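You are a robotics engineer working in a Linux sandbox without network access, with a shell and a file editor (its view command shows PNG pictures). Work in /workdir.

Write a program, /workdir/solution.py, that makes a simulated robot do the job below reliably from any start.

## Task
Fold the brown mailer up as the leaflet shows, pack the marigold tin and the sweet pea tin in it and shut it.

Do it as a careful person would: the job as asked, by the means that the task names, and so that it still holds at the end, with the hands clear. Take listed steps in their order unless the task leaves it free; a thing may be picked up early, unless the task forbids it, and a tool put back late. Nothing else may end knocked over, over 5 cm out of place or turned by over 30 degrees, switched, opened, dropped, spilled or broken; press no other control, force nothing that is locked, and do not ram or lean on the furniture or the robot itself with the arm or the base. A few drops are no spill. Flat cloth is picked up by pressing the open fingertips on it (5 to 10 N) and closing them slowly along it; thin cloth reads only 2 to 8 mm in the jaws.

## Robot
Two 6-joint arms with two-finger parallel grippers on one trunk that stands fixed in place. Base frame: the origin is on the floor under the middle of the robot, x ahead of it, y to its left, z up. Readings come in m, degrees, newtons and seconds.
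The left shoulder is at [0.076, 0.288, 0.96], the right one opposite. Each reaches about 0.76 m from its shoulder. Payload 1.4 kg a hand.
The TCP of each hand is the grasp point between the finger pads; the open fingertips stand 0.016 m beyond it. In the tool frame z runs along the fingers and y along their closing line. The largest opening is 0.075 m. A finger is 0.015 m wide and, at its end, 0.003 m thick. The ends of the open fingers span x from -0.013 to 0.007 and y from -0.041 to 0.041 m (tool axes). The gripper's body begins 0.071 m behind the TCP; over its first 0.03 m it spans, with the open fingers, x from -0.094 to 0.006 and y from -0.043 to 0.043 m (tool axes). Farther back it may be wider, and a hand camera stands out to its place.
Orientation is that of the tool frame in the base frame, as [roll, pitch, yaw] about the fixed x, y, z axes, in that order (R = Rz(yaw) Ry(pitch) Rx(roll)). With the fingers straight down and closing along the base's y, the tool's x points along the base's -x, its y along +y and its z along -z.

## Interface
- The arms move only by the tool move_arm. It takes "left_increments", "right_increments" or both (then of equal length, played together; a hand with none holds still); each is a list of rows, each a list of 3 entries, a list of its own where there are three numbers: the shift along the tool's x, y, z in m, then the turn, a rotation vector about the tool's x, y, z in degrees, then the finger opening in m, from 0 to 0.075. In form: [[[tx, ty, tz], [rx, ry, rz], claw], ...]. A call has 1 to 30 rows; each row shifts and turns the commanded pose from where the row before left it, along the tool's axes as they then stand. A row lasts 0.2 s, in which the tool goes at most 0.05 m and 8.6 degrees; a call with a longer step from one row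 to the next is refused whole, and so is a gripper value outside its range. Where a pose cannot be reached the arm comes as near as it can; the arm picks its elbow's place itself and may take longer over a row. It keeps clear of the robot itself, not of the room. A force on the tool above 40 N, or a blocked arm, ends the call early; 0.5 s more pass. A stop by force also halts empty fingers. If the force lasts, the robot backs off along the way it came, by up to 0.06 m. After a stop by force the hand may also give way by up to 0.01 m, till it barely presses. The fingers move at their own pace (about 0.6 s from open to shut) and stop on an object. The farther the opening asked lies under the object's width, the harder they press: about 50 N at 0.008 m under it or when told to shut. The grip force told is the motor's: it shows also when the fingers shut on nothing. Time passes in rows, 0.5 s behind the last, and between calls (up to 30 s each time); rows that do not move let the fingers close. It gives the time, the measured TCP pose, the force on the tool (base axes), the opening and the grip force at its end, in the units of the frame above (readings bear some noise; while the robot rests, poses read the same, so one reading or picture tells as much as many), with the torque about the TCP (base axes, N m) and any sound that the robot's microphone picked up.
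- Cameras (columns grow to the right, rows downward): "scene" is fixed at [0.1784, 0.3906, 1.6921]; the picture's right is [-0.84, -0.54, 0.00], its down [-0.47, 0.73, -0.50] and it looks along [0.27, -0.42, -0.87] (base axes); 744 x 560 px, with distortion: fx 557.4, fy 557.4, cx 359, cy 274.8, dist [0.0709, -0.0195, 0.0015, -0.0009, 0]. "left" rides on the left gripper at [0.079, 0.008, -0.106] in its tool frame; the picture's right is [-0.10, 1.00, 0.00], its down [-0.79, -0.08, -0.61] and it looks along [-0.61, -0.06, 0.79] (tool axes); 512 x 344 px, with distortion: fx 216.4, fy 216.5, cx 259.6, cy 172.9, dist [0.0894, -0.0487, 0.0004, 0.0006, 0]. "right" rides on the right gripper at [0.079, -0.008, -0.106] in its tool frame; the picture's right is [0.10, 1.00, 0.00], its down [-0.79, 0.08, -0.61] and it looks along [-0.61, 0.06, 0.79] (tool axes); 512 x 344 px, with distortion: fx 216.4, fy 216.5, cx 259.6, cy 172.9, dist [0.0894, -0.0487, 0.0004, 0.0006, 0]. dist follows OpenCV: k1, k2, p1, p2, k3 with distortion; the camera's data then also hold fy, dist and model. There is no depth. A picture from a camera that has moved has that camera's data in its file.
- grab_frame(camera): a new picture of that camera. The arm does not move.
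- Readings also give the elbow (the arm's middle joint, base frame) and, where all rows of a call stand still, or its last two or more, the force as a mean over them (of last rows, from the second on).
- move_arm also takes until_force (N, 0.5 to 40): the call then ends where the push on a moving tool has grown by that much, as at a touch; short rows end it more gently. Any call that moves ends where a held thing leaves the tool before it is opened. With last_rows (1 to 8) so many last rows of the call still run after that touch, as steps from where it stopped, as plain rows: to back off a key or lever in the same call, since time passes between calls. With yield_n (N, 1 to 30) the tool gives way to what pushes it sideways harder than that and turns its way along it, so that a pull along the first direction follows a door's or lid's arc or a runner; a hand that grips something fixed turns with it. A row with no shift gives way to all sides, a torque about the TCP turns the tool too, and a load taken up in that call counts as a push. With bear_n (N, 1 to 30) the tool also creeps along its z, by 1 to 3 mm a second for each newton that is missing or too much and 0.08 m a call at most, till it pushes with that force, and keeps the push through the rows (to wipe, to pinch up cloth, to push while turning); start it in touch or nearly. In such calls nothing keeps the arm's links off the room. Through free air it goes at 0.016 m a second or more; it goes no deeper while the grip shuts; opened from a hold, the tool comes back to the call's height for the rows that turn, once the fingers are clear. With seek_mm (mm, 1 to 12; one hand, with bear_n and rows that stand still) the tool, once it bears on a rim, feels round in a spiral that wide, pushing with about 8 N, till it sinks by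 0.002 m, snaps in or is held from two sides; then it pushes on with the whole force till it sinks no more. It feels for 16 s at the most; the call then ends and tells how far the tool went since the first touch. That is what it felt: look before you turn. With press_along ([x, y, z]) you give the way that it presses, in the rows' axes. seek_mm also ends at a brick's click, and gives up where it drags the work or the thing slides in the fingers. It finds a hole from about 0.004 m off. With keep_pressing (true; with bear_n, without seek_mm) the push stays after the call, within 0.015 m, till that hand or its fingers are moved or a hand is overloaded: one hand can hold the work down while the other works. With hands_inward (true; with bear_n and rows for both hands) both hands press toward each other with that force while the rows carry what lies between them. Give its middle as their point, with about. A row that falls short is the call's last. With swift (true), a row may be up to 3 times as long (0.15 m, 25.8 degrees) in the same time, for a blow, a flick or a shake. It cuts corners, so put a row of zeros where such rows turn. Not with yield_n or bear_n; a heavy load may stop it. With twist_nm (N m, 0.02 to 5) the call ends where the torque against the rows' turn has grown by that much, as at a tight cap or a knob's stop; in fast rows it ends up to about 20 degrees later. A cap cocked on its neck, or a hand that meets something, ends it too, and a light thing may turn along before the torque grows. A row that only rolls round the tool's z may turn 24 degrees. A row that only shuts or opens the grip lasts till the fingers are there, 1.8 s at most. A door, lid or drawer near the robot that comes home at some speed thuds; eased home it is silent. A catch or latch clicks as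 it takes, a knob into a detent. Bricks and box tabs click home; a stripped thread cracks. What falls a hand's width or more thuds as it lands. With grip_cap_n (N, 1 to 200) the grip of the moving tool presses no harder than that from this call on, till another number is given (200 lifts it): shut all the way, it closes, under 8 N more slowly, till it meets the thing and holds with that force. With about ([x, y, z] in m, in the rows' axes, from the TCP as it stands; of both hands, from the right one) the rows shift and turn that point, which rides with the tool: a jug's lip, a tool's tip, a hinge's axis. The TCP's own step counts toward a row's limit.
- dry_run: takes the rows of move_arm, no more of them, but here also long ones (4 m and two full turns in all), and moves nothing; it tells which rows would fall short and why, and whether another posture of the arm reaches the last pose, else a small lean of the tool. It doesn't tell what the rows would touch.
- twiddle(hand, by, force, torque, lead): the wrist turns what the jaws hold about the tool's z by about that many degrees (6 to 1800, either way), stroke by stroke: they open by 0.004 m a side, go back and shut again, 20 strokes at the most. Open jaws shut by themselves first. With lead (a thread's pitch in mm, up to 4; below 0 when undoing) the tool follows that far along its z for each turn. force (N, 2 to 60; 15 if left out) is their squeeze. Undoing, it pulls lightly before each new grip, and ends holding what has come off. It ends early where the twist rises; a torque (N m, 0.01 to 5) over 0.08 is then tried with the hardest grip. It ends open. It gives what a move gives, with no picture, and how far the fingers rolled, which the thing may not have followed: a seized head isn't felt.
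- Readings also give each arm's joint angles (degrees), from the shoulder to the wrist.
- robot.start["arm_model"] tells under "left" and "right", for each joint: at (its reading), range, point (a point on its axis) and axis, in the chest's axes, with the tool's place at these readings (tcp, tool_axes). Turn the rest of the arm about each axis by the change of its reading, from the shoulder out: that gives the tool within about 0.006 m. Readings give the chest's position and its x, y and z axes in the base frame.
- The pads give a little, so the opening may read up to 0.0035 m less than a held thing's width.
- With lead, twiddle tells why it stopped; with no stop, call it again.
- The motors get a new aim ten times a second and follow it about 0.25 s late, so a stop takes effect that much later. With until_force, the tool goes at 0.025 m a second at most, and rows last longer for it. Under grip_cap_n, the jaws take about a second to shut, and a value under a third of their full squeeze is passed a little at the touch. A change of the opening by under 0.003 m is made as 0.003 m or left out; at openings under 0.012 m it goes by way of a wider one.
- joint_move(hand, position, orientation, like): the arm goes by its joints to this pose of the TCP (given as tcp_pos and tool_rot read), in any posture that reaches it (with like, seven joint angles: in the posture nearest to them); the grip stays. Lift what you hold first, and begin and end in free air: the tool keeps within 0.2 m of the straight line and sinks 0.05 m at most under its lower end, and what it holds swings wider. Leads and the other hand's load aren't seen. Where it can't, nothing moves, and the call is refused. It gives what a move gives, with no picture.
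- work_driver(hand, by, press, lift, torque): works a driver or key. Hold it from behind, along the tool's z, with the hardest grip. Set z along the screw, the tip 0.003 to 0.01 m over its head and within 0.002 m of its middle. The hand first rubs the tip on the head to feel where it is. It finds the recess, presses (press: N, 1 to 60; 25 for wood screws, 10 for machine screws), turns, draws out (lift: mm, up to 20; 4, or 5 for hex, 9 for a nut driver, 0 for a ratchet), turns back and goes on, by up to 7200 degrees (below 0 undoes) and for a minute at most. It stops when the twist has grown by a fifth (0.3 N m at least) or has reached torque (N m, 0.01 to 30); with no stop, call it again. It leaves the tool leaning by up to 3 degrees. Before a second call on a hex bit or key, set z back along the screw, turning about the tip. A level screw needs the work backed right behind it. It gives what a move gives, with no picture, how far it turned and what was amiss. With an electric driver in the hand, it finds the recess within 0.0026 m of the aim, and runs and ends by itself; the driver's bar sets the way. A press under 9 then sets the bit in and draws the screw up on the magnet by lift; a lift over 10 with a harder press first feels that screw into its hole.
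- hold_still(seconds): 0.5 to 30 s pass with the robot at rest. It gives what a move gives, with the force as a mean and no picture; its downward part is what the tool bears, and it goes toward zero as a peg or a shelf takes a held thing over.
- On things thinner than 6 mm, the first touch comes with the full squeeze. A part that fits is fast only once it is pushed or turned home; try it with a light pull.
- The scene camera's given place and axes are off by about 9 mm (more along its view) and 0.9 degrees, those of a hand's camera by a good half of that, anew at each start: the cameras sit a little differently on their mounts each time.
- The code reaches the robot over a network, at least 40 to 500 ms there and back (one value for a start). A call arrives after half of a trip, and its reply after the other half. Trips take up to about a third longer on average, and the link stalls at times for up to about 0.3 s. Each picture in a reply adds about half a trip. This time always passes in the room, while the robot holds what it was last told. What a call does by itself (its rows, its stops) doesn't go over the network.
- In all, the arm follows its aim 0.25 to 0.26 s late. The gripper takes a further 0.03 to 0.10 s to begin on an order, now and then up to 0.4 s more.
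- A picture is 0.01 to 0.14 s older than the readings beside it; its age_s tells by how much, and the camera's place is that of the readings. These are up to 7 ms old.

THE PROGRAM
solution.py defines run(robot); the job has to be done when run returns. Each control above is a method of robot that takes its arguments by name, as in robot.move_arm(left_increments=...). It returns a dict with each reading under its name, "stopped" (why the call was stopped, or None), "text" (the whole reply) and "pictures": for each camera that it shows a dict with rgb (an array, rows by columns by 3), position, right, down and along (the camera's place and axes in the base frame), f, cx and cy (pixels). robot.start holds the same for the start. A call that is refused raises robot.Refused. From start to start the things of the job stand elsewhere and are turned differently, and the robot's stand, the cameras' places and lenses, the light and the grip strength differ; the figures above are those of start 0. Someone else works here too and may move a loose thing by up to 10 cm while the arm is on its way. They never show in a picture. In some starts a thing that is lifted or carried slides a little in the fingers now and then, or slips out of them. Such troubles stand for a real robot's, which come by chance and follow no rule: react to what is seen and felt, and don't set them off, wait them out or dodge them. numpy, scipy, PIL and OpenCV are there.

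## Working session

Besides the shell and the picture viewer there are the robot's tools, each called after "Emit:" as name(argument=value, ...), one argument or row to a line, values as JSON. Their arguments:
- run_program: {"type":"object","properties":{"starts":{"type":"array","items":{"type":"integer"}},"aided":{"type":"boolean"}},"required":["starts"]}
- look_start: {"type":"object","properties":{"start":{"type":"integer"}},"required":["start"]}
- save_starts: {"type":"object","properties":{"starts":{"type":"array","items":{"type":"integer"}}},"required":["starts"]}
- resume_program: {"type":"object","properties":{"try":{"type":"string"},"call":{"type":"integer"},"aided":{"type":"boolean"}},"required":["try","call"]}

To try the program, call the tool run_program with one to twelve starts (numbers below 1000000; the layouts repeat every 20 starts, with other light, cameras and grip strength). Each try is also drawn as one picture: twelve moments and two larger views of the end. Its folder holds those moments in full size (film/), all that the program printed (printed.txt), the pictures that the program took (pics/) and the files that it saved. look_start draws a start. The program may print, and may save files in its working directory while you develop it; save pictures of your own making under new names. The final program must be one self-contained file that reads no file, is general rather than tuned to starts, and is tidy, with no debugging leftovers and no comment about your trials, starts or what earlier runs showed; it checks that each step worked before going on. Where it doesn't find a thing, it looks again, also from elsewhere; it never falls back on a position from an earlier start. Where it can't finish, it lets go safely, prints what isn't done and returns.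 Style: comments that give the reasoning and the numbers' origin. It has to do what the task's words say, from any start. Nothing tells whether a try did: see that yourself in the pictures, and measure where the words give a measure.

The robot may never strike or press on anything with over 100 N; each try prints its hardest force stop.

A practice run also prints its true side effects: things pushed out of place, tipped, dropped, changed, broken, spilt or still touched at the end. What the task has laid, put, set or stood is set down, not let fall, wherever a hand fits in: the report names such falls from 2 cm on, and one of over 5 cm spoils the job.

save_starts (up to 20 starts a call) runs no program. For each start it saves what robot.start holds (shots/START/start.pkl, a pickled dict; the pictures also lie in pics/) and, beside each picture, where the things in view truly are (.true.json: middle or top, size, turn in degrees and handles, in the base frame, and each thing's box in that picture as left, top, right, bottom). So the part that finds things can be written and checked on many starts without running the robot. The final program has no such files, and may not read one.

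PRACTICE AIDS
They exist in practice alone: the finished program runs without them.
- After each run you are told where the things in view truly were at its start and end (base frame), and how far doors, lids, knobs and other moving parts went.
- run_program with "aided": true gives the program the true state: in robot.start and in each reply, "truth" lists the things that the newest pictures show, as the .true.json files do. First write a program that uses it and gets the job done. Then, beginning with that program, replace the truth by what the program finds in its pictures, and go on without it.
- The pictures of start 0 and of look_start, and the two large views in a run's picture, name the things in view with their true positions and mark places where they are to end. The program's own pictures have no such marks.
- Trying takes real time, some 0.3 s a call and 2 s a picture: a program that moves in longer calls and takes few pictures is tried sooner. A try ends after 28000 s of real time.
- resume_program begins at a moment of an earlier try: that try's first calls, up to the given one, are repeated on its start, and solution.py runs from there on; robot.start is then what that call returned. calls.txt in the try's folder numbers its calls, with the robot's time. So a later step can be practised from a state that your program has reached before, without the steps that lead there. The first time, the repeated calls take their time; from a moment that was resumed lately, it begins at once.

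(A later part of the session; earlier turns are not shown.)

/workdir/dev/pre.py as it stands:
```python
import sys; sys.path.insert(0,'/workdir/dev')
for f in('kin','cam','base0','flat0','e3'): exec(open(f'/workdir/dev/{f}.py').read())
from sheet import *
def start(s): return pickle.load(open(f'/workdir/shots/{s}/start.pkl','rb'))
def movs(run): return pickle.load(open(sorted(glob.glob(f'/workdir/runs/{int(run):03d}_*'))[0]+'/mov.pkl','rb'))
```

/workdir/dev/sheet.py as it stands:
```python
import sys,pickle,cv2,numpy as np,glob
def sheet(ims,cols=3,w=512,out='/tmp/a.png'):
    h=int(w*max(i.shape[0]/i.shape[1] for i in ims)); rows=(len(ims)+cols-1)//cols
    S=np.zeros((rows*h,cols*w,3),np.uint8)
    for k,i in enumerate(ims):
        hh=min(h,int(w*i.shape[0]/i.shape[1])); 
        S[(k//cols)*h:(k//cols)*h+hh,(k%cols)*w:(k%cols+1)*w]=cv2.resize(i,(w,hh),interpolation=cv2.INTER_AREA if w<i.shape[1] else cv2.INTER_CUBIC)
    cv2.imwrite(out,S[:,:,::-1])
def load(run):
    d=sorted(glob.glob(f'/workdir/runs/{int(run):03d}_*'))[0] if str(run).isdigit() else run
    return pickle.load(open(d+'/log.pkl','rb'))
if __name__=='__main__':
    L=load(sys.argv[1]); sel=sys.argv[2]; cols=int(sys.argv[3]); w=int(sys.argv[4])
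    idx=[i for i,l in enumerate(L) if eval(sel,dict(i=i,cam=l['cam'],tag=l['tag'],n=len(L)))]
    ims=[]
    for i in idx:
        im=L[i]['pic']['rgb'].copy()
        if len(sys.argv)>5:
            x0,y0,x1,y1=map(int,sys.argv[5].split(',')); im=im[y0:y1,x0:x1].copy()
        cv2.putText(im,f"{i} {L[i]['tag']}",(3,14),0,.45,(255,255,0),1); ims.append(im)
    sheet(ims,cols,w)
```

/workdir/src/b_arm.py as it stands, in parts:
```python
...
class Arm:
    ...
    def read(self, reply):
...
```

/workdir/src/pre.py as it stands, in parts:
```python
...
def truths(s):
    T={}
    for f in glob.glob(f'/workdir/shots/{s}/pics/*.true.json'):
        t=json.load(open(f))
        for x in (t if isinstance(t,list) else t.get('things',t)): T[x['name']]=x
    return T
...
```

```bash
cd /workdir/src; cat g_strokes.py h_bench.py i_steps.py
```

```text
FRONT, BACK = -Y, Y


def side_of(name):
    return 1 if name.startswith("right") else -1


def tilted(out, tilt):
    return turn(np.cross(Z, out), tilt)


def blend(table, count):
    """Rows of numbers filled in evenly, `count` steps from each given row to the next."""
    table = np.array(table, float)
    return [row for a, b in zip(table, table[1:]) for row in np.linspace(a, b, count + 1)[1:]]


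def prise_stroke(name, edge, out, length):
    """Starts a flap that lies flat. One fingertip presses the card at the crease, the other stands on the table
    and is shut against the flap's edge; then the hand rolls about the crease and friction carries the edge up."""
    wide, press = length + 6 * NOTCH, 14 * -Z
    level = tilted(out, 3)      # the outer tip stands lower, by the card's thickness

    def key(gap, reach, swing, height=CARD, **more):
        pivot = edge + (reach - gap - FINGER) * out + height * Z
        return Key(pivot + swing @ out * (gap / 2 + FINGER), swing, gap, **more)

    rolls = [key(length - 2 * NOTCH, 0, tilted(out, -a), force=0.5 * press, angles={name: a}) for a in (3, 24, 37)]
    return Stroke(leanings(out, range(-30, 31, 6), 0.3),
                  above=[key(wide, 6, level, 45, touching=False)], near=[key(wide, 6, level, 10)],
                  land=[key(wide, 6, level, force=press)],
                  shut=[key(wide - k * NOTCH, max(0, 6 - k * NOTCH), level, force=press) for k in range(1, 9)],
                  start=rolls[:2], lift=rolls[2:], free=[key(wide, 16, tilted(out, -37), force=0.3 * press, angles={name: 14})],
                  away=[key(wide, 16, tilted(out, -t), h, angles={name: 14}) for t, h in ((37, 12), (18, 50))])


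def hold_stroke(spot, shifts):
    """Shut fingertips press the floor on the table, hard enough for some 7 N of friction."""
    above = [Key(spot + 75 * Z, touching=False)]
    return Stroke(pointings(range(0, 56, 11), shifts), above=above, near=[Key(spot + 10 * Z)],
                  press=[Key(spot), Key(spot + CARD * Z, force=-12 * Z)], away=[Key(spot + 10 * Z)] + above)


def wedge_runs(edge, out):
    """Shut fingers, laid low, slide under an edge that has been prised up."""
    key = lambda reach, height, **more: Key(edge + reach * out + (height + 2.4) * Z, tilted(out, WEDGE), **more)
    return dict(above=[key(16, 45, touching=False)], near=[key(12, 8), key(7, 0.5)], under=[key(-5, 0.5)])


def wall_key(name, out, along, radius, angle, tilt, pushing=True, **others):
    """A fingertip on the outer face of the front or back wall."""
    angles = {name: angle, **others}
    point, way = on_panel(name, angles, along, out[1] * (53.5 + radius), FINGER)
    # The crease takes about 50 N mm to start and twice that when folded right over; past 140 degrees
    # the flat ears meet the side flaps and have to be bent back as well.
    torque = 45 + 0.35 * angle + 7 * max(angle - 138, 0)
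    return Key(point, tilted(out, tilt), force=pushing * way * torque / radius, angles=angles)


def overfold_runs(name, out, along, first, others=lambda angle: {}):
    """Card springs back by up to 66 degrees, so a wall that is to stand has to go to about 150."""
    key = lambda angle, pushing: wall_key(name, out, along, 41, angle, 50, pushing, **others(angle))
    stands = {name: 91, **others(91), **{f'{side} {name} ear': -30 for side in ('left', 'right')}}
    back = [key(a, False) for a in np.linspace(155, 70, 9)]
    for left in back[-3:]:
        left.angles = stands
    clear = vec(along, 0, 0) + 90 * out
    return dict(over=[key(a, True) for a in np.linspace(first, 165, 13)], back=back,
                away=[Key(clear + h * Z, tilted(out, 50), angles=stands, touching=False) for h in (40, 70)])


def front_stroke():
    along = 25      # beside the notch
    rise = [wall_key("front", FRONT, along, *row) for row in blend([(47, 5, WEDGE), (46, 35, WEDGE), (42, 65, 50)], 4)]
    return Stroke(leanings(FRONT, range(-30, 31, 10)), **wedge_runs(vec(along, -105.4, 0), FRONT), rise=rise,
                  **overfold_runs("front", FRONT, along, 72))


def back_stroke():
    """The back wall has no free edge. So the fingertip lifts the tuck's edge, and slides down under lid and
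    wall as these get steep enough to make room for the hand."""
    rise = []
    for v, back, lid, tuck in blend([(252, 0, 0, 12), (250, 16, 15, 15), (200, 24, 22, 12), (155, 46, 21, 12),
                                     (97, 66, 8, 12)], 5):
        angles = dict(back=back, lid=lid, tuck=tuck)
        point, way = on_panel("tuck" if v > 209.8 else "lid" if v > 105.4 else "back", angles, 0, v, FINGER)
        rise.append(Key(point, tilted(BACK, WEDGE), force=way * (60 + 0.35 * back) / (v - 53.5), angles=angles))
    # In the end the lid comes to lie on the hand that holds the floor, and gives a little there.
    lid = lambda angle: dict(lid=np.clip(132 - angle, -33, 6), tuck=np.clip(140 - angle, -14, 11))
    return Stroke(leanings(BACK, range(-30, 31, 10)), **wedge_runs(vec(0, 257, 0), BACK), rise=rise,
                  **overfold_runs("back", BACK, 0, 72, lid))


def ear_stroke(name, angles):
    """A fingertip sweeps the ear round its upright crease, and so far on that it springs back to square.

    It pushes low down and leans away from the ear: a push higher up would tip the wall in and jam the ear on the
    side flap. Behind, the hand has to come in under the lid's wing, and turns along to bring its wide side past it.
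    """
    side, wall = side_of(name), -1 if "front" in name else 1

    def key(radius, angle, now, torque=0, height=None, **more):
        turned = max(angle, 0)
        height = np.interp(angle, (-40, 0, 70, 150), (20, 10, 10, 22)) if height is None else height
        point, way = on_panel(name, {**angles, name: angle}, side * (83.4 + radius), wall * (53.5 + height), 5)
        heading, tilt = (17 - 0.43 * turned, 42 + 0.08 * turned) if wall > 0 else (0.3 * turned - 35, 35)
        swing = turn(Z, side * heading) @ tilted(side * X, tilt)
        return Key(point, swing, force=way * torque / radius, angles={name: now}, **more)

    rest = angles.get(name, 0)
    return Stroke(leanings(side * X, range(-10, 11, 5), 0.2) if wall > 0 else pointings((0, 8), cost=0.3),
                  above=[key(42, rest - 22, rest, height=72, touching=False)],
                  near=[key(40, rest - 22, rest, touching=False)],
                  over=[key(38, a, a + 10, 15 + 0.15 * a) for a in np.linspace(rest, 155, 15)],
                  back=[key(38, a, max(a + 10, 85)) for a in np.linspace(140, 55, 7)],
                  away=[key(55, 50, 85, height=h, touching=False) for h in (30, 75)])


def side_angles(side, outer, top, inner):
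    """Once a side flap is upright, it holds the ears square, and they hold the front and back wall."""
    held = dict.fromkeys(("front", "back", f"{side} front ear", f"{side} back ear"), 90) if outer >= 90 else {}
    return {**held, f"{side} outer": min(outer, 90), f"{side} top": top, f"{side} inner": inner}


def flap_key(side, radius, outer, top, inner, tilt, gap=0, off=0, **more):
    """The inner fingertip on the side flap's last panel, or `off` it."""
    out, angles = side_of(side) * X, side_angles(side, outer, top, inner)
    point, way = on_panel(f"{side} inner", {**angles, f"{side} outer": outer}, out[0] * (142.7 + radius), 0, 1.2 + off)
    swing, force = tilted(out, tilt), (off == 0) * way * (35 + 0.25 * inner) / radius
    return Key(point + swing @ out * (gap + FINGER) / 2, swing, gap, force, angles, **more)


def side_grasps(side):
    return leanings(side_of(side) * X, range(-48, 49, 6), 0.1, [(0, v, 0) for v in (-20, -10, 0, 10, 20)])


def flap_stroke(side):
    """Raises the side flap until the outer wall stands against the ears. Let go, it sinks back to about 50 degrees."""
    out, sunk = side_of(side) * X, (50, 14, 14)
    rise = blend([(45, 0, 0, 12, WEDGE), (44, 25, 6, 17, WEDGE), (42, 60, 16, 26, 45), (38, 95, 30, 30, 30)], 5)
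    return Stroke(side_grasps(side), **wedge_runs(193 * out, out), rise=[flap_key(side, *row) for row in rise],
                  back=[flap_key(side, *row, off=2) for row in blend([rise[-1], (35, *sunk, 35)], 5)],
                  away=[flap_key(side, r, *sunk, 35, off=25, touching=False) for r in (35, 60)])


def roll_stroke(side, angles):
    """The inner of two open fingers rolls the flap over the ears. The jaws come down astride the wall, which takes
    the inner wall down. Shut lightly and slid down the wall, they drag its tabs into the floor's slots."""
    out, now = side_of(side) * X, [angles[f"{side} {part}"] for part in ("outer", "top", "inner")]

    def astride(height, gap, top, inner, down=0):
        """The outer finger lies along the wall's outer face, at u = 86.5."""
        return Key((86.5 - gap / 2) * out + height * Z, gap=gap, force=-down * Z, angles=side_angles(side, 90, top, inner))

    over = blend([(27, *now, 30), (27, 92, 28, 24, 20), (27, 92, 48, 42, 5), (28, 92, 58, 52, 0)], 5)
    done = side_angles(side, 90, 90, 90)
    return Stroke(side_grasps(side), above=[flap_key(side, 70, *now, 30, 46, 25, touching=False)],
                  near=[flap_key(side, 27, *now, 30, 46, 18, touching=False)],
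                  over=[flap_key(side, *row, 46) for row in over],
                  down=[astride(32, 40, 66, 62, 2), astride(15, 37, 74, 70, 2)],
                  shut=[astride(h, gap, 94 - 0.55 * gap, 94.5 - 0.65 * gap) for h, gap in ((15, 27), (24, 17), (27, 7))],
                  home=[astride(h, 6.5, 90, 90, down) for h, down in ((25, 10), (21, 14))],
                  away=[Key(83.3 * out + h * Z, gap=30, angles=done, touching=h < 50) for h in (22, 75)])


def wing_stroke(side, angles):
    """The front one of two open fingers sweeps the wing round, low down so that the lid does not fold instead.
    Then the other finger is behind the lid, and the jaws fold the wing right over."""
    name, sign, lid = f"{side} wing", side_of(side), angles["lid"]

    def key(fold, radius, gap, give=0, height=44, off=0, **more):
        folds = {"back": 90, "lid": lid + give, name: fold}
        point, way = on_panel(name, folds, sign * (78 + radius), 105.4 + height, 1.5 + off)
        force = (off == 0 and fold < 135) * way * (35 + 0.2 * fold) / radius
        return Key(point + (gap + FINGER) / 2 * BACK, gap=gap, force=force, angles=folds, **more)

    rest = angles.get(name, 0)
    sweep = blend([(rest, 28, 48, 0, 36), (max(rest, 35), 30, 48, 14, 38), (max(rest, 65), 32, 48, 12, 42),
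                   (100, 31, 48, 4, 44), (125, 29, 42, 0, 44)], 3)
    shut = [key(fold, 28, gap) for fold, gap in ((140, 22), (160, 12), (172, 6))]
    away = [Key(vec(sign * u, 40, w), gap=70, angles={name: 95}, touching=u < 120) for u, w in ((62, 92), (100, 105), (135, 135))]
    above, near = (key(rest, 28, 48, 0, 36, 18, touching=False) for _ in range(2))
    above.frame[:3, 3] += 40 * sign * X + 30 * Z
    return Stroke(leanings(BACK, [sign * lean for lean in range(-80, -49, 5)], 0), above=[above], near=[near],
                  sweep=[key(*row) for row in sweep], shut=shut, away=away)


def tuck_stroke(angles):
    """The jaws take the tuck by its faces and bend it to 105 degrees. It must not go further: it is the tuck's
    spring against the front wall that keeps the lid shut."""
    def key(lid, tuck, radius=31, gap=CARD, **more):
        folds = dict(back=90, lid=lid, tuck=tuck)
        T = panel_poses(folds)["tuck"]
        return Key(apply(T, (0, 209.8 + radius, CARD / 2)), T[:3, :3] @ turn(X, -90), gap, angles=folds, **more)

    lid, tuck = angles["lid"], angles["tuck"]
    return Stroke(leanings(Y, range(-60, 61, 10), 0.05, [(u, 0, 0) for u in (-40, 0, 40)]),
                  above=[key(lid, tuck, 80, gap=55, touching=False)], near=[key(lid, tuck, gap=55)], shut=[key(lid, tuck)],
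                  bend=[key(*row) for row in blend([(lid, tuck), (-18, 105)], 10)],
                  back=[key(*row) for row in blend([(-18, 105), (-10, 58)], 5)],
                  away=[key(-10, 58, r, gap=40, touching=r < 50) for r in (31, 80)])


def tin_grasps():
    return leanings(Y, range(-40, 41, 10))


def tin_stroke(middle, heading, grasps, opening):
    """Down to a tin's place and up again, with the fingertips 6 mm over its bottom."""
    key = lambda height, **more: Key(middle + (6 + height) * Z, turn(Z, heading), opening, **more)
    return Stroke(grasps, above=[key(85, touching=False)], near=[key(35), key(8)], down=[key(0)], away=[key(35), key(85)])


def lid_stroke(angles, along):
    """A fingertip on the tuck bends it in and, by friction, draws the lid down. The tuck's edge clears the front wall
    from a bend of 102 degrees on. Once it is inside, the fingertip goes on top and presses the lid home."""
    def key(lid, tuck, off=0, **more):
        folds = dict(back=90, lid=lid, tuck=tuck)
        point, way = on_panel("tuck", folds, along, 237.8, FINGER + off)
        tilt = np.interp(lid + tuck, (50, 180), (10, 50))
        return Key(point, tilted(FRONT, tilt), force=(off == 0) * way * np.clip(0.06 * (tuck - 55), 0, 3), angles=folds, **more)

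    def on_top(lid, off=0, down=0, **more):
        folds = dict(back=90, lid=lid, tuck=180 - lid)
        return Key(on_panel("lid", folds, along, 195, off)[0], tilted(FRONT, 25), force=-down * Z, angles=folds, **more)

    lid, tuck = angles["lid"], angles["tuck"]
    draw = blend([(lid, tuck), (lid + 4, 90), (20, 108), (45, 110), (71, 110)], 4)
    return Stroke(leanings(FRONT, range(-60, 61, 10), 0.05), above=[key(lid, tuck, 40, touching=False)],
                  near=[key(lid, tuck, 12, touching=False)], draw=[key(*row) for row in draw],
                  round=[key(71, 105, 18), Key(vec(along, -65, 110), tilted(FRONT, 40), angles=dict(lid=71, tuck=105)), on_top(71, 15)],
                  press=[on_top(72), on_top(80, 0, 3), on_top(90, 0, 5)], away=[on_top(90, off) for off in (10, 60)])


def stop_stroke(along):
    """Shut fingertips stand against the back wall, so that the box cannot slide away from a push on the tuck."""
    key = lambda off, height, **more: Key(vec(along, 54.3 + off, height), **more)
    return Stroke(pointings(range(22, 78, 11)), above=[key(30, 70, touching=False)], near=[key(15, 35, touching=False)],
                  press=[key(3, 35)], away=[key(15, 35, touching=False), key(30, 70, touching=False)])


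def carry_stroke(name, spot, out, way):
    """The jaws take a wall by its faces and slide the box along `way`, a list of its poses in its present frame."""
    keys = [Key(apply(T, spot + 3 * Z), T[:3, :3], touching=True) for T in way]
    end = way[-1]
    stroke = Stroke(leanings(out, range(-30, 31, 10)), above=[Key(spot + 55 * Z, gap=40, touching=False)],
                    near=[Key(spot, gap=40)], shut=[Key(spot)], slide=keys, down=[Key(apply(end, spot), end[:3, :3])],
                    free=[Key(apply(end, spot), end[:3, :3], 30)], away=[Key(apply(end, spot + 55 * Z), end[:3, :3], 30)])
    stroke.checked = stroke.keys[:2]
    return stroke


def drag_stroke(spot, way):
    """Open fingertips press a narrow panel and draw the flat blank along `way`, its poses in its present frame."""
    press, end = -8 * Z, way[-1]
    places = [apply(T, spot + CARD * Z) for T in way]
    pulls = [3 * unit(b - a + 1e-6) for a, b in zip([spot] + places, places)]
    return Stroke(leanings(Y, range(-30, 31, 10)), above=[Key(spot + 50 * Z, gap=70, touching=False)],
                  near=[Key(spot + 10 * Z, gap=70)], press=[Key(spot + CARD * Z, gap=70, force=press)],
                  slide=[Key(p, T[:3, :3], 70, press + pull) for p, T, pull in zip(places, way, pulls)],
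                  away=[Key(places[-1] + h * Z, end[:3, :3], 70) for h in (0, 10, 50)])


class Grip:
    """A stroke as one arm plays it, with the grasp that was chosen."""

    def __init__(self, bench, arm, stroke, G):
        self.bench, self.arm, self.stroke = bench, arm, stroke
        self.G = G @ pose(-arm.extra * Z)

    def poses(self, keys):
        return [self.bench.box @ key.frame @ self.G for key in keys]

    def come(self):
        first = self.stroke.keys[0]
        self.bench.travel(self.arm, self.poses([first])[0], first.gap)

    def play(self, run, gap=None, step=7, swing=5, **options):
        """Plays a run, given by its name or as keys."""
        keys = self.stroke.runs[run] if isinstance(run, str) else run
        self.arm.move(self.poses(keys), [key.gap for key in keys] if gap is None else gap,
                      [self.bench.box[:3, :3] @ key.force for key in keys], step=step, swing=swing, **options)

    def insist(self, run, way=None, tolerance=1.0, most=14):
        """Aims past a run's last key by what the soft arm lags, if need be only along one way."""
        key, more = self.stroke.runs[run][-1], np.zeros(3)
        for _ in range(4):
            lag = self.lag(run) if way is None else max(self.lag(run) @ way, 0) * way
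            if np.linalg.norm(lag) < tolerance or np.linalg.norm(more) > most - 1:
                break
            more = (more + lag) * min(1, most / np.linalg.norm(more + lag))
            self.arm.move(self.bench.box @ pose(more) @ key.frame @ self.G, key.gap,
                          self.bench.box[:3, :3] @ key.force, step=4)

    def tip(self):
        """Where the middle between the fingertips has got to, in the box's frame."""
        return (inverse(self.bench.box) @ self.arm.pose() @ inverse(self.G))[:3, 3]

    def lag(self, run):
        return self.stroke.runs[run][-1].frame[:3, 3] - self.tip()


class Bench:
    """The two arms and what is known of the table; moves the hands about without knocking anything."""

    def __init__(self, robot):
        self.robot = robot
        self.arms = {hand: Arm(robot, hand) for hand in ("left", "right")}
        self.arms["left"].partner, self.arms["right"].partner = self.arms["right"], self.arms["left"]
        self.box, self.angles = None, {}
        self.things, self.edge = {}, 0      # whatever else stands on the table, and the x of its near edge

    def has_room(self, boxes, card, margin=15):
        """Whether the card keeps clear of other things and of the robot, and its floor stays on the table."""
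        nearest = lambda points: (boxes[:, 0, :3] @ points.T).min(1, initial=1e3) + boxes[:, 0, 3]
        return ((room_among(self.things.values(), boxes, card) > margin) & (nearest(corners("floor")) > self.edge + margin) &
                (nearest(card[card[:, 2] > 100]) > BEAM + margin) & (nearest(card.mean(0)[None]) > self.edge + 40))

    def rest_pose(self, arm):
        side = -arm.chain.sense
        return pose(vec(300, 530 * side, TABLE + 215), turn(Z, 20 * side) @ jaws(Y))

    def travel(self, arm, T, gap=None):
        """Through free air, straight by the joints or by the shortest detour over the table that keeps clear."""
        other, gap = arm.partner, arm.opening if gap is None else gap
        points = np.vstack([arm_points(other.pose(), other.gap, other.chain.balls(other.pose()))] +
                           ([] if self.box is None else [apply(self.box, card_points(self.angles))]))
        first, last = arm.aim, arm.posture(T)

        def room(poses):
            return min(arm_room(self.things.values(), arm, poses, gap).min(),
                       *(min(hand_clearance(T, gap, points), apply(T, HAND_CORNERS)[:, 2].min() - TABLE,
                             wrist_clearance(balls, points, TABLE)) for T, balls in zip(poses, arm.chain.balls(poses))))

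        need = min(20, room(np.array([arm.goal(), T])) - 3)
        clear = lambda poses: arm.slack(poses).min() > -3 and room(poses) > need
        lifts = [vec(0, -a, b, c, 0, 0) for a in (0, 12, 24, 36) for b, c in ((0, 0), (-15, 15), (15, 0))]
        bound = lambda q: np.clip(q, *(arm.chain.limits + [3, -3]).T)
        rest = arm.posture(self.rest_pose(arm))
        ways = [[first, bound(first + a), *via, bound(last + b), last] for a in lifts for b in lifts for via in ([], [rest])]
        ways.sort(key=lambda way: abs(np.diff(way, axis=0) * vec(1, 1, 1, 0.5, 0.5, 0.2)).sum())
        known = {}
        for way in ways:
            legs = [(a, b) for a, b in zip(way, way[1:]) if abs(a - b).max() > 0.01]
            for a, b in legs:
                key = (a.tobytes(), b.tobytes())
                known[key] = known[key] if key in known else clear(np.array(arm.between(a, b)))
                if not known[key]:
                    break
            else:
                arm.move([P for a, b in legs for P in arm.between(a, b)] + [T], gap, step=45, swing=8, free=True)
                return arm.make_sure()
        raise Trouble(f"there is no free way for the {arm.hand} hand")

    def park(self, arm):
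        if np.linalg.norm(difference(arm.goal(), self.rest_pose(arm))) > 5:
            self.travel(arm, self.rest_pose(arm))


def floor_hold(spots):
    return hold_stroke(vec(0, 0, 0), [(u, v, 0) for u, v in spots])


def prise_step(name, angles):
    edge, out, length = PRISED[name]
    return Step(angles, [prise_stroke(name, vec(*edge, 0), out, length)])


def wall_step(name, angles):
    stroke, clear = (front_stroke(), (5, 18)) if name == "front" else (back_stroke(), (-24, -36))
    return Step(angles, [stroke], floor_hold(product((-35, 0, 35), clear)))


def side_step(side, angles):
    strokes = [ear_stroke(f"{side} {wall} ear", angles) for wall in ("back", "front")]
    strokes += [flap_stroke(side), roll_stroke(side, side_angles(side, 50, 14, 14))]
    return Step(angles, strokes, floor_hold((-side_of(side) * u, v) for u in (20, 45, 65) for v in (-15, 15)))


def wing_step(side, angles):
    return Step(angles, [wing_stroke(side, angles)], floor_hold((-side_of(side) * u, v) for u in (0, 25, 50) for v in (-25, 0)))


def tuck_step(angles):
    return Step(angles, [tuck_stroke(angles)], floor_hold(product((-50, 0, 50), (-25, 0, 25))))


def lid_step(along, angles):
    return Step(angles, [lid_stroke(angles, along)], stop_stroke(along))


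PRISED = {"left inner": ((-193, 0), -X, 50.3), "right inner": ((193, 0), X, 50.3),
          "front": ((25, -105.4), FRONT, 51.9), "tuck": ((0, 257), BACK, 47.2)}
```

```bash
cd /workdir/src; cat x_dev.py z1.py t3.py t2.py pre.py zpre3.txt; cat ../mock.py ../ck.py
```

```text
import pickle, base64, zlib
np.set_printoptions(precision=1, suppress=True, linewidth=200)
class Spy:
    def __init__(s, robot): s.r=robot; s.start=robot.start; s.Refused=robot.Refused; s.n=0; s.log=[]; s.pics=[]; s.truth={}; s.arms={}; s.note(robot.start); s.tag=''
    def note(s, r):
        s.now={t['name'].replace('brown mailer ',''):t for t in r.get('truth') or []}; s.truth.update(s.now)
    def __getattr__(s, name):
        f=getattr(s.r,name)
        def g(**kw):
            r=f(**kw); s.n+=1; s.note(r)
            for l in r.get('text','').split('\n'):
                if any(w in l.lower() for w in('click','thud','sound','heard','crack')): print('SOUND',s.n,l[:150],[k for k in r if any(w in k+str(r[k] if k not in('text','pictures','truth') else '') for w in('click','thud','sound'))])
            if name=='grab_frame':
                s.pics.append(dict(cam=kw['camera'],tag=s.tag,n=s.n,pic=r['pictures'][kw['camera']],truth=dict(s.truth),fresh=list(s.now),arms={h:dict(q=a.q.copy(),told=a.told.copy(),T=a.pose(),gap=a.gap,mount=getattr(a,'mount',None)) for h,a in s.arms.items()}))
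            elif name!='dry_run':
                s.log.append(dict(n=s.n,name=name,kw={k:v for k,v in kw.items() if 'incr' not in k},hand=[k[:-11] for k in kw if 'incr' in k],cmd={h:a.command.copy() for h,a in s.arms.items()},aim={h:a.aim.copy() for h,a in s.arms.items()},way={h:a.way.copy() for h,a in s.arms.items()},r={k:v for k,v in r.items() if k not in('truth','text','pictures')}))
            return r
        return g
    def angles(s):
        return ' '.join('%s=%.0f'%(''.join(w[0] for w in n.split()),t['now']) for n,t in s.now.items() if 'now' in t and abs(t['now'])>.5)
    def box(s):
        m=s.truth['brown mailer']; return pose([m['centre'][0]*1e3,m['centre'][1]*1e3,740],turn(Z,s.yaw()))
    def yaw(s):
        y=s.truth['brown mailer']['yaw']; ys=[y]
        for n,o in(('back wall',0),('front wall',180),('left outer wall',-90),('right outer wall',90),('lid',0),('tuck flap',0)):
            if n in s.now: a=s.now[n]['axis']; ys.append(y+(np.degrees(np.arctan2(a[1],a[0]))+o-y+180)%360-180)
        return np.median(ys)
    def save(s):
        pickle.dump(s.pics,open('log.pkl','wb')); pickle.dump(s.log,open('mov.pkl','wb'))
def hand(yaw=0, lean=(0,0)):
    return from_rotvec([-lean[1],lean[0],0])@turn(Z,yaw)@np.diag([-1.,1,-1])
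def tip(p,R,pt=(0,0,16)): return pose(np.array(p,float)-R@np.array(pt,float),R)
def checkpoint(R,name,obj):
    arms={h:{k:v for k,v in a.__dict__.items() if k not in('robot','chain','partner')}|{'chain':a.chain.__dict__} for h,a in R.arms.items()}
    pickle.dump(dict(n=R.n,arms=arms,obj=obj,truth=R.truth),open('ck_%s.pkl'%name,'wb')); print('CK',name,R.n)
def restore(robot):
    ck=pickle.loads(zlib.decompress(base64.b64decode(CK))); R=Spy(robot); R.n=ck['n']; R.truth={**ck['truth'],**R.truth}
    for h,d in ck['arms'].items():
        a=Arm.__new__(Arm); a.__dict__.update(d); a.robot=R; a.push=np.r_[a.push,0,0,0][:6]; a.chain=Chain.__new__(Chain); a.chain.__dict__.update(d['chain']); R.arms[h]=a
    R.arms['left'].partner=R.arms['right']; R.arms['right'].partner=R.arms['left']
    return R,ck['obj']
def snap(R,cam,tag=''):
    R.tag=tag; return R.grab_frame(camera=cam)['pictures'][cam]
class W: pass
def mock(): return type(W.R.r).__name__=='Mock'
TN={'front':'front wall','back':'back wall','lid':'lid','tuck':'tuck flap'}
for s_ in('left','right'): TN.update({s_+' outer':s_+' outer wall',s_+' top':s_+' wall top',s_+' inner':s_+' inner wall',s_+' wing':s_+' lid wing',s_+' front ear':s_+' front ear',s_+' back ear':s_+' back ear'})
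def short(n): return ''.join(w[0] for w in n.split())
def truth(B,pics=True,**guess):
    if mock(): B.angles.update(guess); return
    if pics: snap(W.R,'scene')
    B.box=W.K@W.R.box(); B.angles={n:W.R.truth[t]['now'] for n,t in TN.items() if t in W.R.truth}
def state():
    R=W.R; return ' '.join('%s=%.0f'%(short(n),R.truth[t]['now']) for n,t in TN.items() if t in R.now and abs(R.truth[t]['now']-W.last.get(n,0))>1.5 and not W.last.update({n:R.truth[t]['now']}))
def play(g,*runs,**kw):
    for run in runs: g.play(run,**kw); tell(g,run)
def steps(g,run,**kw):
    for k in g.stroke.runs[run]:
        g.stroke.runs['.']=[k]; play(g,'.',**kw)
def tell(g,run):
    if 1:
        a=g.arm; B=g.bench; d=placement(inverse(B.box)@W.K@W.R.box()); snd=[v for k,v in W.R.log[-1]['r'].items() if 'sound' in k or 'heard' in k]
        print(W.R.n,run,'lag',np.round(g.lag(run)),'g%.1f/%.0f'%(a.gap,a.grip),'F',np.round(B.box[:3,:3].T@a.force),state(),np.round(d) if abs(d).max()>1.5 else '',W.R.truth['brown mailer']['tilt'] or '',*snd)
def say(g,tag=''):
    R=g.G[:3,:3]; print(tag,g.arm.hand,'up',np.round(-R[:,2],2).tolist(),'x',np.round(R[:,0],1).tolist(),'at',np.round(apply(g.G,16*Z)))
def begin(robot):
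    R,obj=restore(robot); W.R=R; W.K=obj['K'] if isinstance(obj,dict) else obj@inverse(R.box()); W.last={}
    B=Bench.__new__(Bench); B.robot=R; B.arms=R.arms; B.things=np.zeros((0,3))
    for a in R.arms.values():
        a.unsure=getattr(a,'unsure',False); a.clicks=0; c=a.chain; T,up,ax=c.links(vec(0,0,0,0,90,0)); c.upright=np.array(up); c.sense=ax[0][2]; c.wrist=apply(inverse(T),vec(*c.upright[5,:2],c.upright[4,2]))
    B.box=W.K@R.box(); B.angles={n:R.truth[t]['now'] for n,t in TN.items() if t in R.truth}; W.last=dict(B.angles)
    b=R.truth['seed tin board']; P=W.K@pose([b['centre'][0]*1e3,b['centre'][1]*1e3,751],turn(Z,b['yaw']))
    ts=[apply(W.K,np.array(R.truth[n]['centre'])*1e3)+vec(r*cos(a),r*sin(a),13) for n in('marigold tin','sweet pea tin') for r in(0,14,27) for a in range(0,360,30)]
    B.things=np.vstack([apply(P,[(u,v,0) for u in np.linspace(-55,55,9) for v in np.linspace(-100,100,15)]),ts])
    return R,B,R.arms['left'],R.arms['right']
def ck(name): checkpoint(W.R,name,dict(K=W.K))
def holding(h):
    say(h,'hold'); h.come(); h.play('near',step=25,free=True); play(h,'press',step=3)
def release(h): h.play('away',step=8)
def wedging(g):
    say(g); g.come(); g.play('near',step=15,free=True); g.arm.settle(); play(g,'under',step=3)
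def prise(B,name,*args):
    for k in range(4):
        prise1(B,name,*args)
        if mock() or W.R.truth[TN[name]]['now']>8: return
def prise1(B,name,edge,out,L,hands=('left','right')):
    g=B.alone(prise_stroke(name,vec(*edge,0),out,L),hands); g.come(); a=g.arm; o=[]
    look(B,a,False); g.play('near',step=20,free=True); a.settle(); g.play('land',step=3)
    bias=0
    for k,key in enumerate(g.stroke.runs['shut']):
        key.frame=key.frame@pose(0*Z,tilted(out,bias)); g.play([key],step=3); o.append('%.0f'%a.grip)
        if k: bias+=np.clip(.2*(a.grip-5),-.6,.6)
    o.append('b%.1f'%(3+bias))
    try:
        for run in('start','lift'): g.play(run,a.opening,swing=4); o.append('[%.1f/%.1f %.0f]'%(a.gap-L,a.grip,W.R.truth[TN[name]]['now']))
        g.play('free')
    except Trouble as e: o.append('STOP'); a.move(raised(a.goal(),10),L+19,step=4)
    g.play('away',step=8); B.angles[name]=14
    print(short(name),a.hand[0],'%.0f'%np.degrees(np.arcsin(abs(g.G[:3,2]@np.cross(out,Z)))),*o,'rest %.0f'%W.R.truth[TN[name]]['now'])
def carry(B,goal,hands=('left','right')):
    way=[inverse(B.box)@placed(*p) for p in np.linspace(placement(B.box),goal,16)[1:]]
    g=B.alone(carry_stroke('front',vec(25,-55,25),FRONT,way),hands); say(g,'carry'); g.come(); g.play('near',step=12,free=True)
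    g.play('shut',grip_cap_n=20); W.R.hold_still(seconds=.7); play(g,'slide','down',step=20); g.play('free',grip_cap_n=200); g.play('away',step=15)
    if mock(): B.box=placed(*goal)
    truth(B); print(placement(B.box))
def look(B,a,loud=True):
    if mock(): return
    pic=snap(W.R,a.hand); C,n,e=fit_flat(pic,inverse(B.box)@a.pose()@a.mount,(20,12,6,3,3)); M=placed(*placement(a.pose()@a.mount@inverse(C)))
    if loud: print('look',n,round(e,2),placement(inverse(B.box)@M))
    B.box=M
def drag(B,goal):
    for k in range(3):
        now=placement(B.box); d=np.array(goal)-now
        if np.hypot(*d[:2])<15 and abs(d[2])<5: break
        way=[inverse(B.box)@placed(*p) for p in np.linspace(now,goal,int(max(np.hypot(*d[:2])/12,abs(d[2])/4))+2)[1:]]
        opts=sorted([(o,st) for st in (drag_stroke(vec(s*112,0,0),way) for s in(-1,1)) for o in B.options(st,('left','right'),B.box)],key=lambda o:-o[0][0])
        (m,a,G),st=opts[0]; B.park(a.partner); g=Grip(B,a,st,G); say(g,'drag %.0f %s'%(m,st.keys[0].frame[0,3])); g.come(); g.play('near',step=20,free=True); g.play('press',step=3); play(g,'slide',step=14); g.play('away',step=6)
        if mock(): B.box=placed(*goal)
        truth(B); print(placement(B.box))
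def over(g):
    play(g,'over'); k=g.stroke.runs['over'][-1]; g.insist('over',unit(k.force)); tell(g,'over')
def angs(B): print({short(k):round(v) for k,v in B.angles.items() if abs(v)>1.5})
def rest(B,name): B.park(B.arms['right']); B.park(B.arms['left']); truth(B); angs(B); ck(name)
def floor_hold(side): return hold_stroke(vec(-side_of(side)*45,0,0),[(u,v,0) for u in(-25,0,25) for v in(-15,0,15)])
def regrip(B,arm,stroke): return Grip(B,arm,stroke,B.options(stroke,[arm.hand],B.box)[0][2])
def ears(B,side,h=None):
    names=[side+' back ear',side+' front ear']
    gs,h=B.together([ear_stroke(n,B.angles) for n in names]+[flap_stroke(side),roll_stroke(side,side_angles(side,50,14,14))],side,floor_hold(side))
    B.park(gs[0].arm); holding(h)
    for n,g in zip(names,gs):
        say(g,n); g.come(); g.play('near',step=15,free=True); g.arm.settle(); over(g); snap(W.R,'scene',n); play(g,'back'); g.play('away',step=12); truth(B,**{n:80})
    return gs[2],h
def side(B,g,name):
    wedging(g); play(g,'rise','back'); g.play('away',step=12); truth(B,**side_angles(name,50,14,14)); roll(B,g.arm,name)
def roll(B,arm,name):
    g=regrip(B,arm,roll_stroke(name,B.angles)); say(g,'roll'); g.come(); g.play('near',step=15,free=True); play(g,'over'); play(g,'down',step=4); latch(g)
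    if mock(): B.angles.update(side_angles(name,90,90,90))
def latch(g):
    a=g.arm; a.clicks=0; play(g,'shut'); g.play(g.stroke.runs['shut'][-1:],gap=0,grip_cap_n=4); a.read(W.R.hold_still(seconds=.7))
    for k in g.stroke.runs['home']:
        g.play([k],gap=0); tell(g,'home')
        if a.clicks: break
    g.play(g.stroke.runs['away'][:1],gap=0); g.play(g.stroke.runs['away'][:1],grip_cap_n=200); play(g,'away')
def deeper(g,name,out,along,targets):
    for t,F in targets:
        ks=[wall_key(name,out,along,41,a,50) for a in np.linspace(100,t,8)]
        for k in ks: k.force=unit(k.force)*min(np.linalg.norm(k.force),F)
        ks[-1].force=unit(ks[-1].force)*F; g.stroke.runs['x']=ks; g.play('x'); g.insist('x',unit(ks[-1].force)); print(t,F,end=': '); tell(g,'x')
        g.play([wall_key(name,out,along,41,a,50,False) for a in np.linspace(t-8,70,9)]); print('   rest',state())
def wing(B,side):
    (g,),h=B.together([wing_stroke(side,B.angles)],side,floor_hold(side)); B.park(g.arm); holding(h); n=side+' wing'
    say(g,n); g.come(); g.play('near',step=15,free=True); g.arm.settle()
    for ks in (g.stroke.runs['sweep'][:6],g.stroke.runs['sweep'][6:],g.stroke.runs['shut']):
        g.stroke.runs['.']=ks; g.play('.'); snap(W.R,g.arm.hand); tell(g,'.')
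    g.play(ks[-1:],gap=0); snap(W.R,g.arm.hand); tell(g,'.')
    g.play(g.stroke.runs['away'][:1]); g.play('away',step=15); release(h); B.angles[n]=95; truth(B)
def tuck(B,hand):
    (g,),h=B.together([tuck_stroke(B.angles)],hand,hold_stroke(vec(0,0,0),[(u,v,0) for u in(-50,-25,0,25,50) for v in(-25,0,25)])); B.park(g.arm); holding(h)
    say(g,'tuck'); g.come(); g.play('near',step=15,free=True); g.play('shut',gap=0,grip_cap_n=15); W.R.hold_still(seconds=.7); tell(g,'shut')
    for r in('bend','back'): g.play(r,gap=0,step=10,swing=7); snap(W.R,'scene'); tell(g,r)
    g.play(g.stroke.runs['away'][:1],grip_cap_n=200); g.play('away',step=15); release(h); B.angles.update(lid=-10,tuck=58); truth(B)
def run(robot):
    R,B,L,Rt=begin(robot)
    try:
        carry(B,(360,125,-90)); wing(B,'left'); rest(B,'wings'); carry(B,(330,90,-10)); rest(B,'turned'); tuck(B,'right'); rest(B,'tuck'); print(placement(B.box))
    finally: R.save()
def run(robot):
    R=Spy(robot); A={h:Arm(R,h) for h in('left','right')}; R.arms=A
    try:
        M=R.box(); views=[]; touches=[]; c=M[:3,3]
        for h,a in A.items():
            s=1 if h=='left' else -1
            r=R.joint_move(hand=h,position=[.3,s*.4,.92],orientation=[180,0,180]); a.read(r); a.command=pose([300,s*400,920],hand()); a.aim=a.chain.solve(a.command,a.q)[0]
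        for h,a in A.items():
            s=1 if h=='left' else -1
            tw=unit(a.chain.points[0][:2]-c[:2]); sd=vec(-tw[1],tw[0])
            for p,z,yaw,lean in(((0,0),90,0,tw*5),((0,60),50,-70,tw*10+sd*25),((80,0),50,70,tw*10-sd*25),((20,0),50,0,tw*35),((-30,100),50,-40,tw*0),((100,60),40,30,tw*10)):
                T=tip(c+vec(p[0],s*p[1],z),hand(yaw-(0 if s>0 else -20),lean))
                if a.joints_for(T,a.chain.home)[1]>1: print('unreach',h,p); continue
                a.travel(T); pic=snap(R,h,'cal')
                C,n,e=fit_flat(pic,inverse(M)@a.pose()@a.mount)
                views.append(dict(arm=a,q=a.q,camera=C,place=0,picture=pic,gap=a.gap,tips=np.array([find_fingertip(pic,x) for x in project(pic,a.mount,fingertip_marks(a.gap))])))
                (M,),res=calibrate(list(A.values()),views,[M],touches); a.aim=a.q.copy() if 0 else a.aim
                print(h,n,round(e,2),end='; ')
            a.travel(M@tip((0,0,40),M[:3,:3].T@hand()),opening=0); a.move(M@tip((0,0,12),M[:3,:3].T@hand(0,tw*0)),free=True); a.settle()
            a.move(M@tip((0,0,1.6),M[:3,:3].T@hand(0,tw*0)),push=vec(0,0,-3),step=3)
            print('touch',apply(inverse(M)@a.pose(),16*Z),a.force)
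            touches.append((a,a.q,TABLE+CARD)); (M,),res=calibrate(list(A.values()),views,[M],touches)
            print(a.extra,a.offset,difference(a.given_mount,a.mount),placement(M))
            a.move(nudge(a.goal(),vec(0,0,8,0,0,0)),step=4); a.move(nudge(a.goal(),vec(0,0,80,0,0,0)),opening=75)
            a.travel(pose([300,s*400,920],hand()))
        print(np.sqrt(((res[26:26+10*len(views)].reshape(-1,10)*vec(1,1,1,.3,.3,.3,1.5,1.5,1.5,1.5))**2).mean(0)),res[-2:]*.3); pickle.dump(([dict(v,arm=v['arm'].hand) for v in views],[(a.hand,q,z) for a,q,z in touches]),open('cal.pkl','wb'))
        checkpoint(R,'cal',M)
    finally: R.save()
import sys,glob,json; sys.path.insert(0,'/workdir/dev')
for f in sorted(glob.glob('/workdir/src/[a-w]_*.py'))+['/workdir/src/x_dev.py']: exec(compile(open(f).read(),f,'exec'))
from sheet import sheet
def start(s): return pickle.load(open(f'/workdir/shots/{s}/start.pkl','rb'))
def rdir(run): return sorted(glob.glob(f'/workdir/runs/{int(run):03d}_*'))[0] if str(run).isdigit() else sorted(glob.glob(f'/workdir/runs/{run}*'))[0]
def movs(run): return pickle.load(open(rdir(run)+'/mov.pkl','rb'))
def load(run): return pickle.load(open(rdir(run)+'/log.pkl','rb'))
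class Fake:
    def __init__(s,n): s.start=start(n)
def truths(s):
    T={}
    for f in glob.glob(f'/workdir/shots/{s}/pics/*.true.json'):
        t=json.load(open(f))
        for x in (t if isinstance(t,list) else t.get('things',t)): T[x['name']]=x
    return T
def true_box(T): m=T['brown mailer']; return placed(m['centre'][0]*1e3,m['centre'][1]*1e3,m['yaw'])
exec(open('/workdir/src/pre.py').read())
import time
def nominal():
    A={}; S={}
    for n in PRISED: S['prise '+n]=prise_step(n,A)
    A={n:12 for n in PRISED}
    S['back']=wall_step('back',A); A={**A,'back':93,'lid':-7,'tuck':7,'left back ear':-38,'right back ear':-38}
    S['front']=wall_step('front',A); A={**A,'front':93,'left front ear':-38,'right front ear':-38}
    for s in('right','left'): S['side '+s]=side_step(s,A); A={**A,**side_angles(s,90,90,90)}
    for s in('left','right'): S['wing '+s]=wing_step(s,A); A={**A,s+' wing':96}
    S['tuck']=tuck_step(A); A={**A,'tuck':58,'lid':-10}
    for u in(-50,50): S['lid %d'%u]=lid_step(u,A)
    return S
XS,YS,WS=np.arange(250,560,25),np.arange(0,430,30),np.arange(-180,180,15)
GRID=np.array(list(product(XS,YS,WS)),float); BOXES=np.array([placed(*p) for p in GRID])
def show(ms,name='/tmp/a.png'):
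    rows=[]
    for n,m in ms.items():
        m=m.reshape(len(XS),len(YS),len(WS)); t=[]
        for k in range(len(WS)):
            a=m[::-1,::-1,k]; im=cv2.applyColorMap(np.clip((a+6)*14,0,255).astype(np.uint8),cv2.COLORMAP_VIRIDIS); im[a<-30]=0
            t.append(np.pad(cv2.resize(im,None,fx=4,fy=4,interpolation=0),((1,1),(1,1),(0,0)),constant_values=120))
        lab=np.zeros((t[0].shape[0],130,3),np.uint8); cv2.putText(lab,n,(2,30),0,.45,(255,255,255),1); rows.append(np.hstack([lab]+t))
    top=np.zeros((16,rows[0].shape[1],3),np.uint8)
    for k,w in enumerate(WS): cv2.putText(top,str(w),(140+k*t[0].shape[1],12),0,.4,(255,255,255),1)
    cv2.imwrite(name,np.vstack([top]+rows))
# kinematic stand-in: catches Python errors and unreachable poses before a real try
import sys,os,pickle,runpy,io,contextlib,numpy as np
from scipy.spatial.transform import Rotation
g=runpy.run_path('/workdir/solution.py'); ck=pickle.loads(g['zlib'].decompress(g['base64'].b64decode(g['CK'])))
st=pickle.load(open('/workdir/shots/17/start.pkl','rb'))
class Mock:
    mock=True; Refused=Exception
    def __init__(s):
        s.T={h:d['command'].copy() for h,d in ck['arms'].items()}; s.q={h:d['q'].copy() for h,d in ck['arms'].items()}; s.op={h:d['opening']/1e3 for h,d in ck['arms'].items()}
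        s.ch={}
        for h,d in ck['arms'].items(): c=g['Chain'].__new__(g['Chain']); c.__dict__.update(d['chain']); s.ch[h]=c
        s.start=s.reply()
    def reply(s):
        r=dict(stopped=None,text='',t=0,truth=list(ck['truth'].values()))
        for h,T in s.T.items():
            s.q[h]=s.ch[h].solve(T,s.q[h])[0]
            r.update({h+'_tcp_pos':T[:3,3]/1e3,h+'_tool_rot':Rotation.from_matrix(T[:3,:3]).as_euler('xyz',degrees=True),h+'_joint angles':np.insert(s.q[h],2,0),h+'_wrist_force':[0,0,0],h+'_torque':[0,0,0],h+'_opening':s.op[h],h+'_grasp_force':0})
        return r
    def move_arm(s,**kw):
        for h in s.T:
            for t,r,o in kw.get(h+'_increments',[]):
                assert np.linalg.norm(t)<=.05 and np.linalg.norm(r)<=8.6 and 0<=o<=.075,(t,r,o)
                s.T[h]=s.T[h]@g['pose'](np.array(t)*1e3,g['from_rotvec'](r)); s.op[h]=o; s.q[h]=s.ch[h].solve(s.T[h],s.q[h])[0]
        return s.reply()
    def joint_move(s,hand,position,orientation,**kw):
        s.T[hand]=g['pose'](np.array(position)*1e3,Rotation.from_euler('xyz',orientation,degrees=True).as_matrix()); return s.reply()
    def hold_still(s,**kw): return s.reply()
    def dry_run(s,**kw): return {}
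    def grab_frame(s,camera): return dict(pictures={camera:st['pictures'][camera]},truth=list(ck['truth'].values()))
os.makedirs('/tmp/mock',exist_ok=True); os.chdir('/tmp/mock'); b=io.StringIO()
g['Arm'].settle=lambda s,tolerance=0:None; g['Arm'].learn=lambda s,b:None
try:
    with contextlib.redirect_stdout(b): g['run'](Mock())
    print('mock ok', [l for l in b.getvalue().split('\n') if l and not l[0].isdigit()][:30])
except BaseException:
    print(b.getvalue()[-300:]); import traceback; e=sys.exc_info(); print([(f.name,f.line[:110]) for f in traceback.extract_tb(e[2])][1:3],repr(e[1]))
import sys,glob,base64,zlib,pickle
d=sorted(glob.glob('/workdir/runs/%03d_*%s'%(int(sys.argv[1]),sys.argv[3] if len(sys.argv)>3 else '')))[0]; b=open(d+'/ck_%s.pkl'%sys.argv[2],'rb').read()
open('/workdir/src/y_ck.py','w').write('CK=%r\n'%base64.b64encode(zlib.compress(b)).decode()); print(d,pickle.loads(b)['n'])
```

```bash
cd /workdir; cat dev/sub.py; cat > /tmp/q.py <<'E'
exec(open('/workdir/src/pre.py').read())
T=truths(17)
for n,t in T.items():
    if 'mailer ' not in n: print({k:v for k,v in t.items() if k not in('box',)})
E
python3 /tmp/q.py; tail -3 runs/063*/calls.txt; ls -la --time-style=full-iso runs/063*/ | head -20
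```

```text
def sub(f,*pairs):
    p='/workdir/src/'+f; s=open(p).read()
    for a,b in pairs:
        assert a in s,(f,a); s=s.replace(a,b)
    open(p,'w').write(s)
{'name': 'brown mailer', 'centre': [0.356, 0.076, 0.741], 'size': [0.171, 0.107, 0.002], 'yaw': -77.0, 'tilt': 0, 'foot_top_z': [0.74, 0.742]}
{'name': 'marigold tin', 'centre': [0.4, -0.254, 0.764], 'size': [0.053, 0.053, 0.026], 'yaw': -82.0, 'tilt': 0, 'foot_top_z': [0.751, 0.777]}
{'name': 'sweet pea tin', 'centre': [0.49, -0.235, 0.764], 'size': [0.053, 0.053, 0.026], 'yaw': -74.0, 'tilt': 0, 'foot_top_z': [0.751, 0.777]}
{'name': 'seed tin board', 'centre': [0.445, -0.244, 0.745], 'size': [0.11, 0.2, 0.011], 'yaw': -78.0, 'tilt': 0, 'foot_top_z': [0.74, 0.751]}
405 890.9 s move_arm
406 897.3 s move_arm
407 897.5 s grab_frame
total 14980
drwxr-xr-x  4 agent agent     4096 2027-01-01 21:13:03.930654560 +0000 .
drwxr-xr-x 65 agent agent     4096 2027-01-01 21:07:32.022642429 +0000 ..
-rw-r--r--  1 agent agent     8517 1970-01-01 00:00:00.000000000 +0000 calls.txt
-rw-r--r--  1 agent agent    10244 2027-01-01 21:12:32.793975853 +0000 ck_wings.pkl
drwxr-xr-x  2 agent agent     4096 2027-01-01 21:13:03.922654559 +0000 film
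-rw-r--r--  1 agent agent  1241342 1970-01-01 00:00:00.000000000 +0000 film.png
-rw-r--r--  1 agent agent 13899111 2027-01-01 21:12:32.798653422 +0000 log.pkl
-rw-r--r--  1 agent agent    73411 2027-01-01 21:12:32.801071473 +0000 mov.pkl
drwxr-xr-x  2 agent agent     4096 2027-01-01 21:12:32.779172774 +0000 pics
-rw-r--r--  1 agent agent     1709 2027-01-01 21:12:32.793975853 +0000 printed.txt
-rw-r--r--  1 agent agent    70852 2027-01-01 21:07:32.028104240 +0000 solution.py
```

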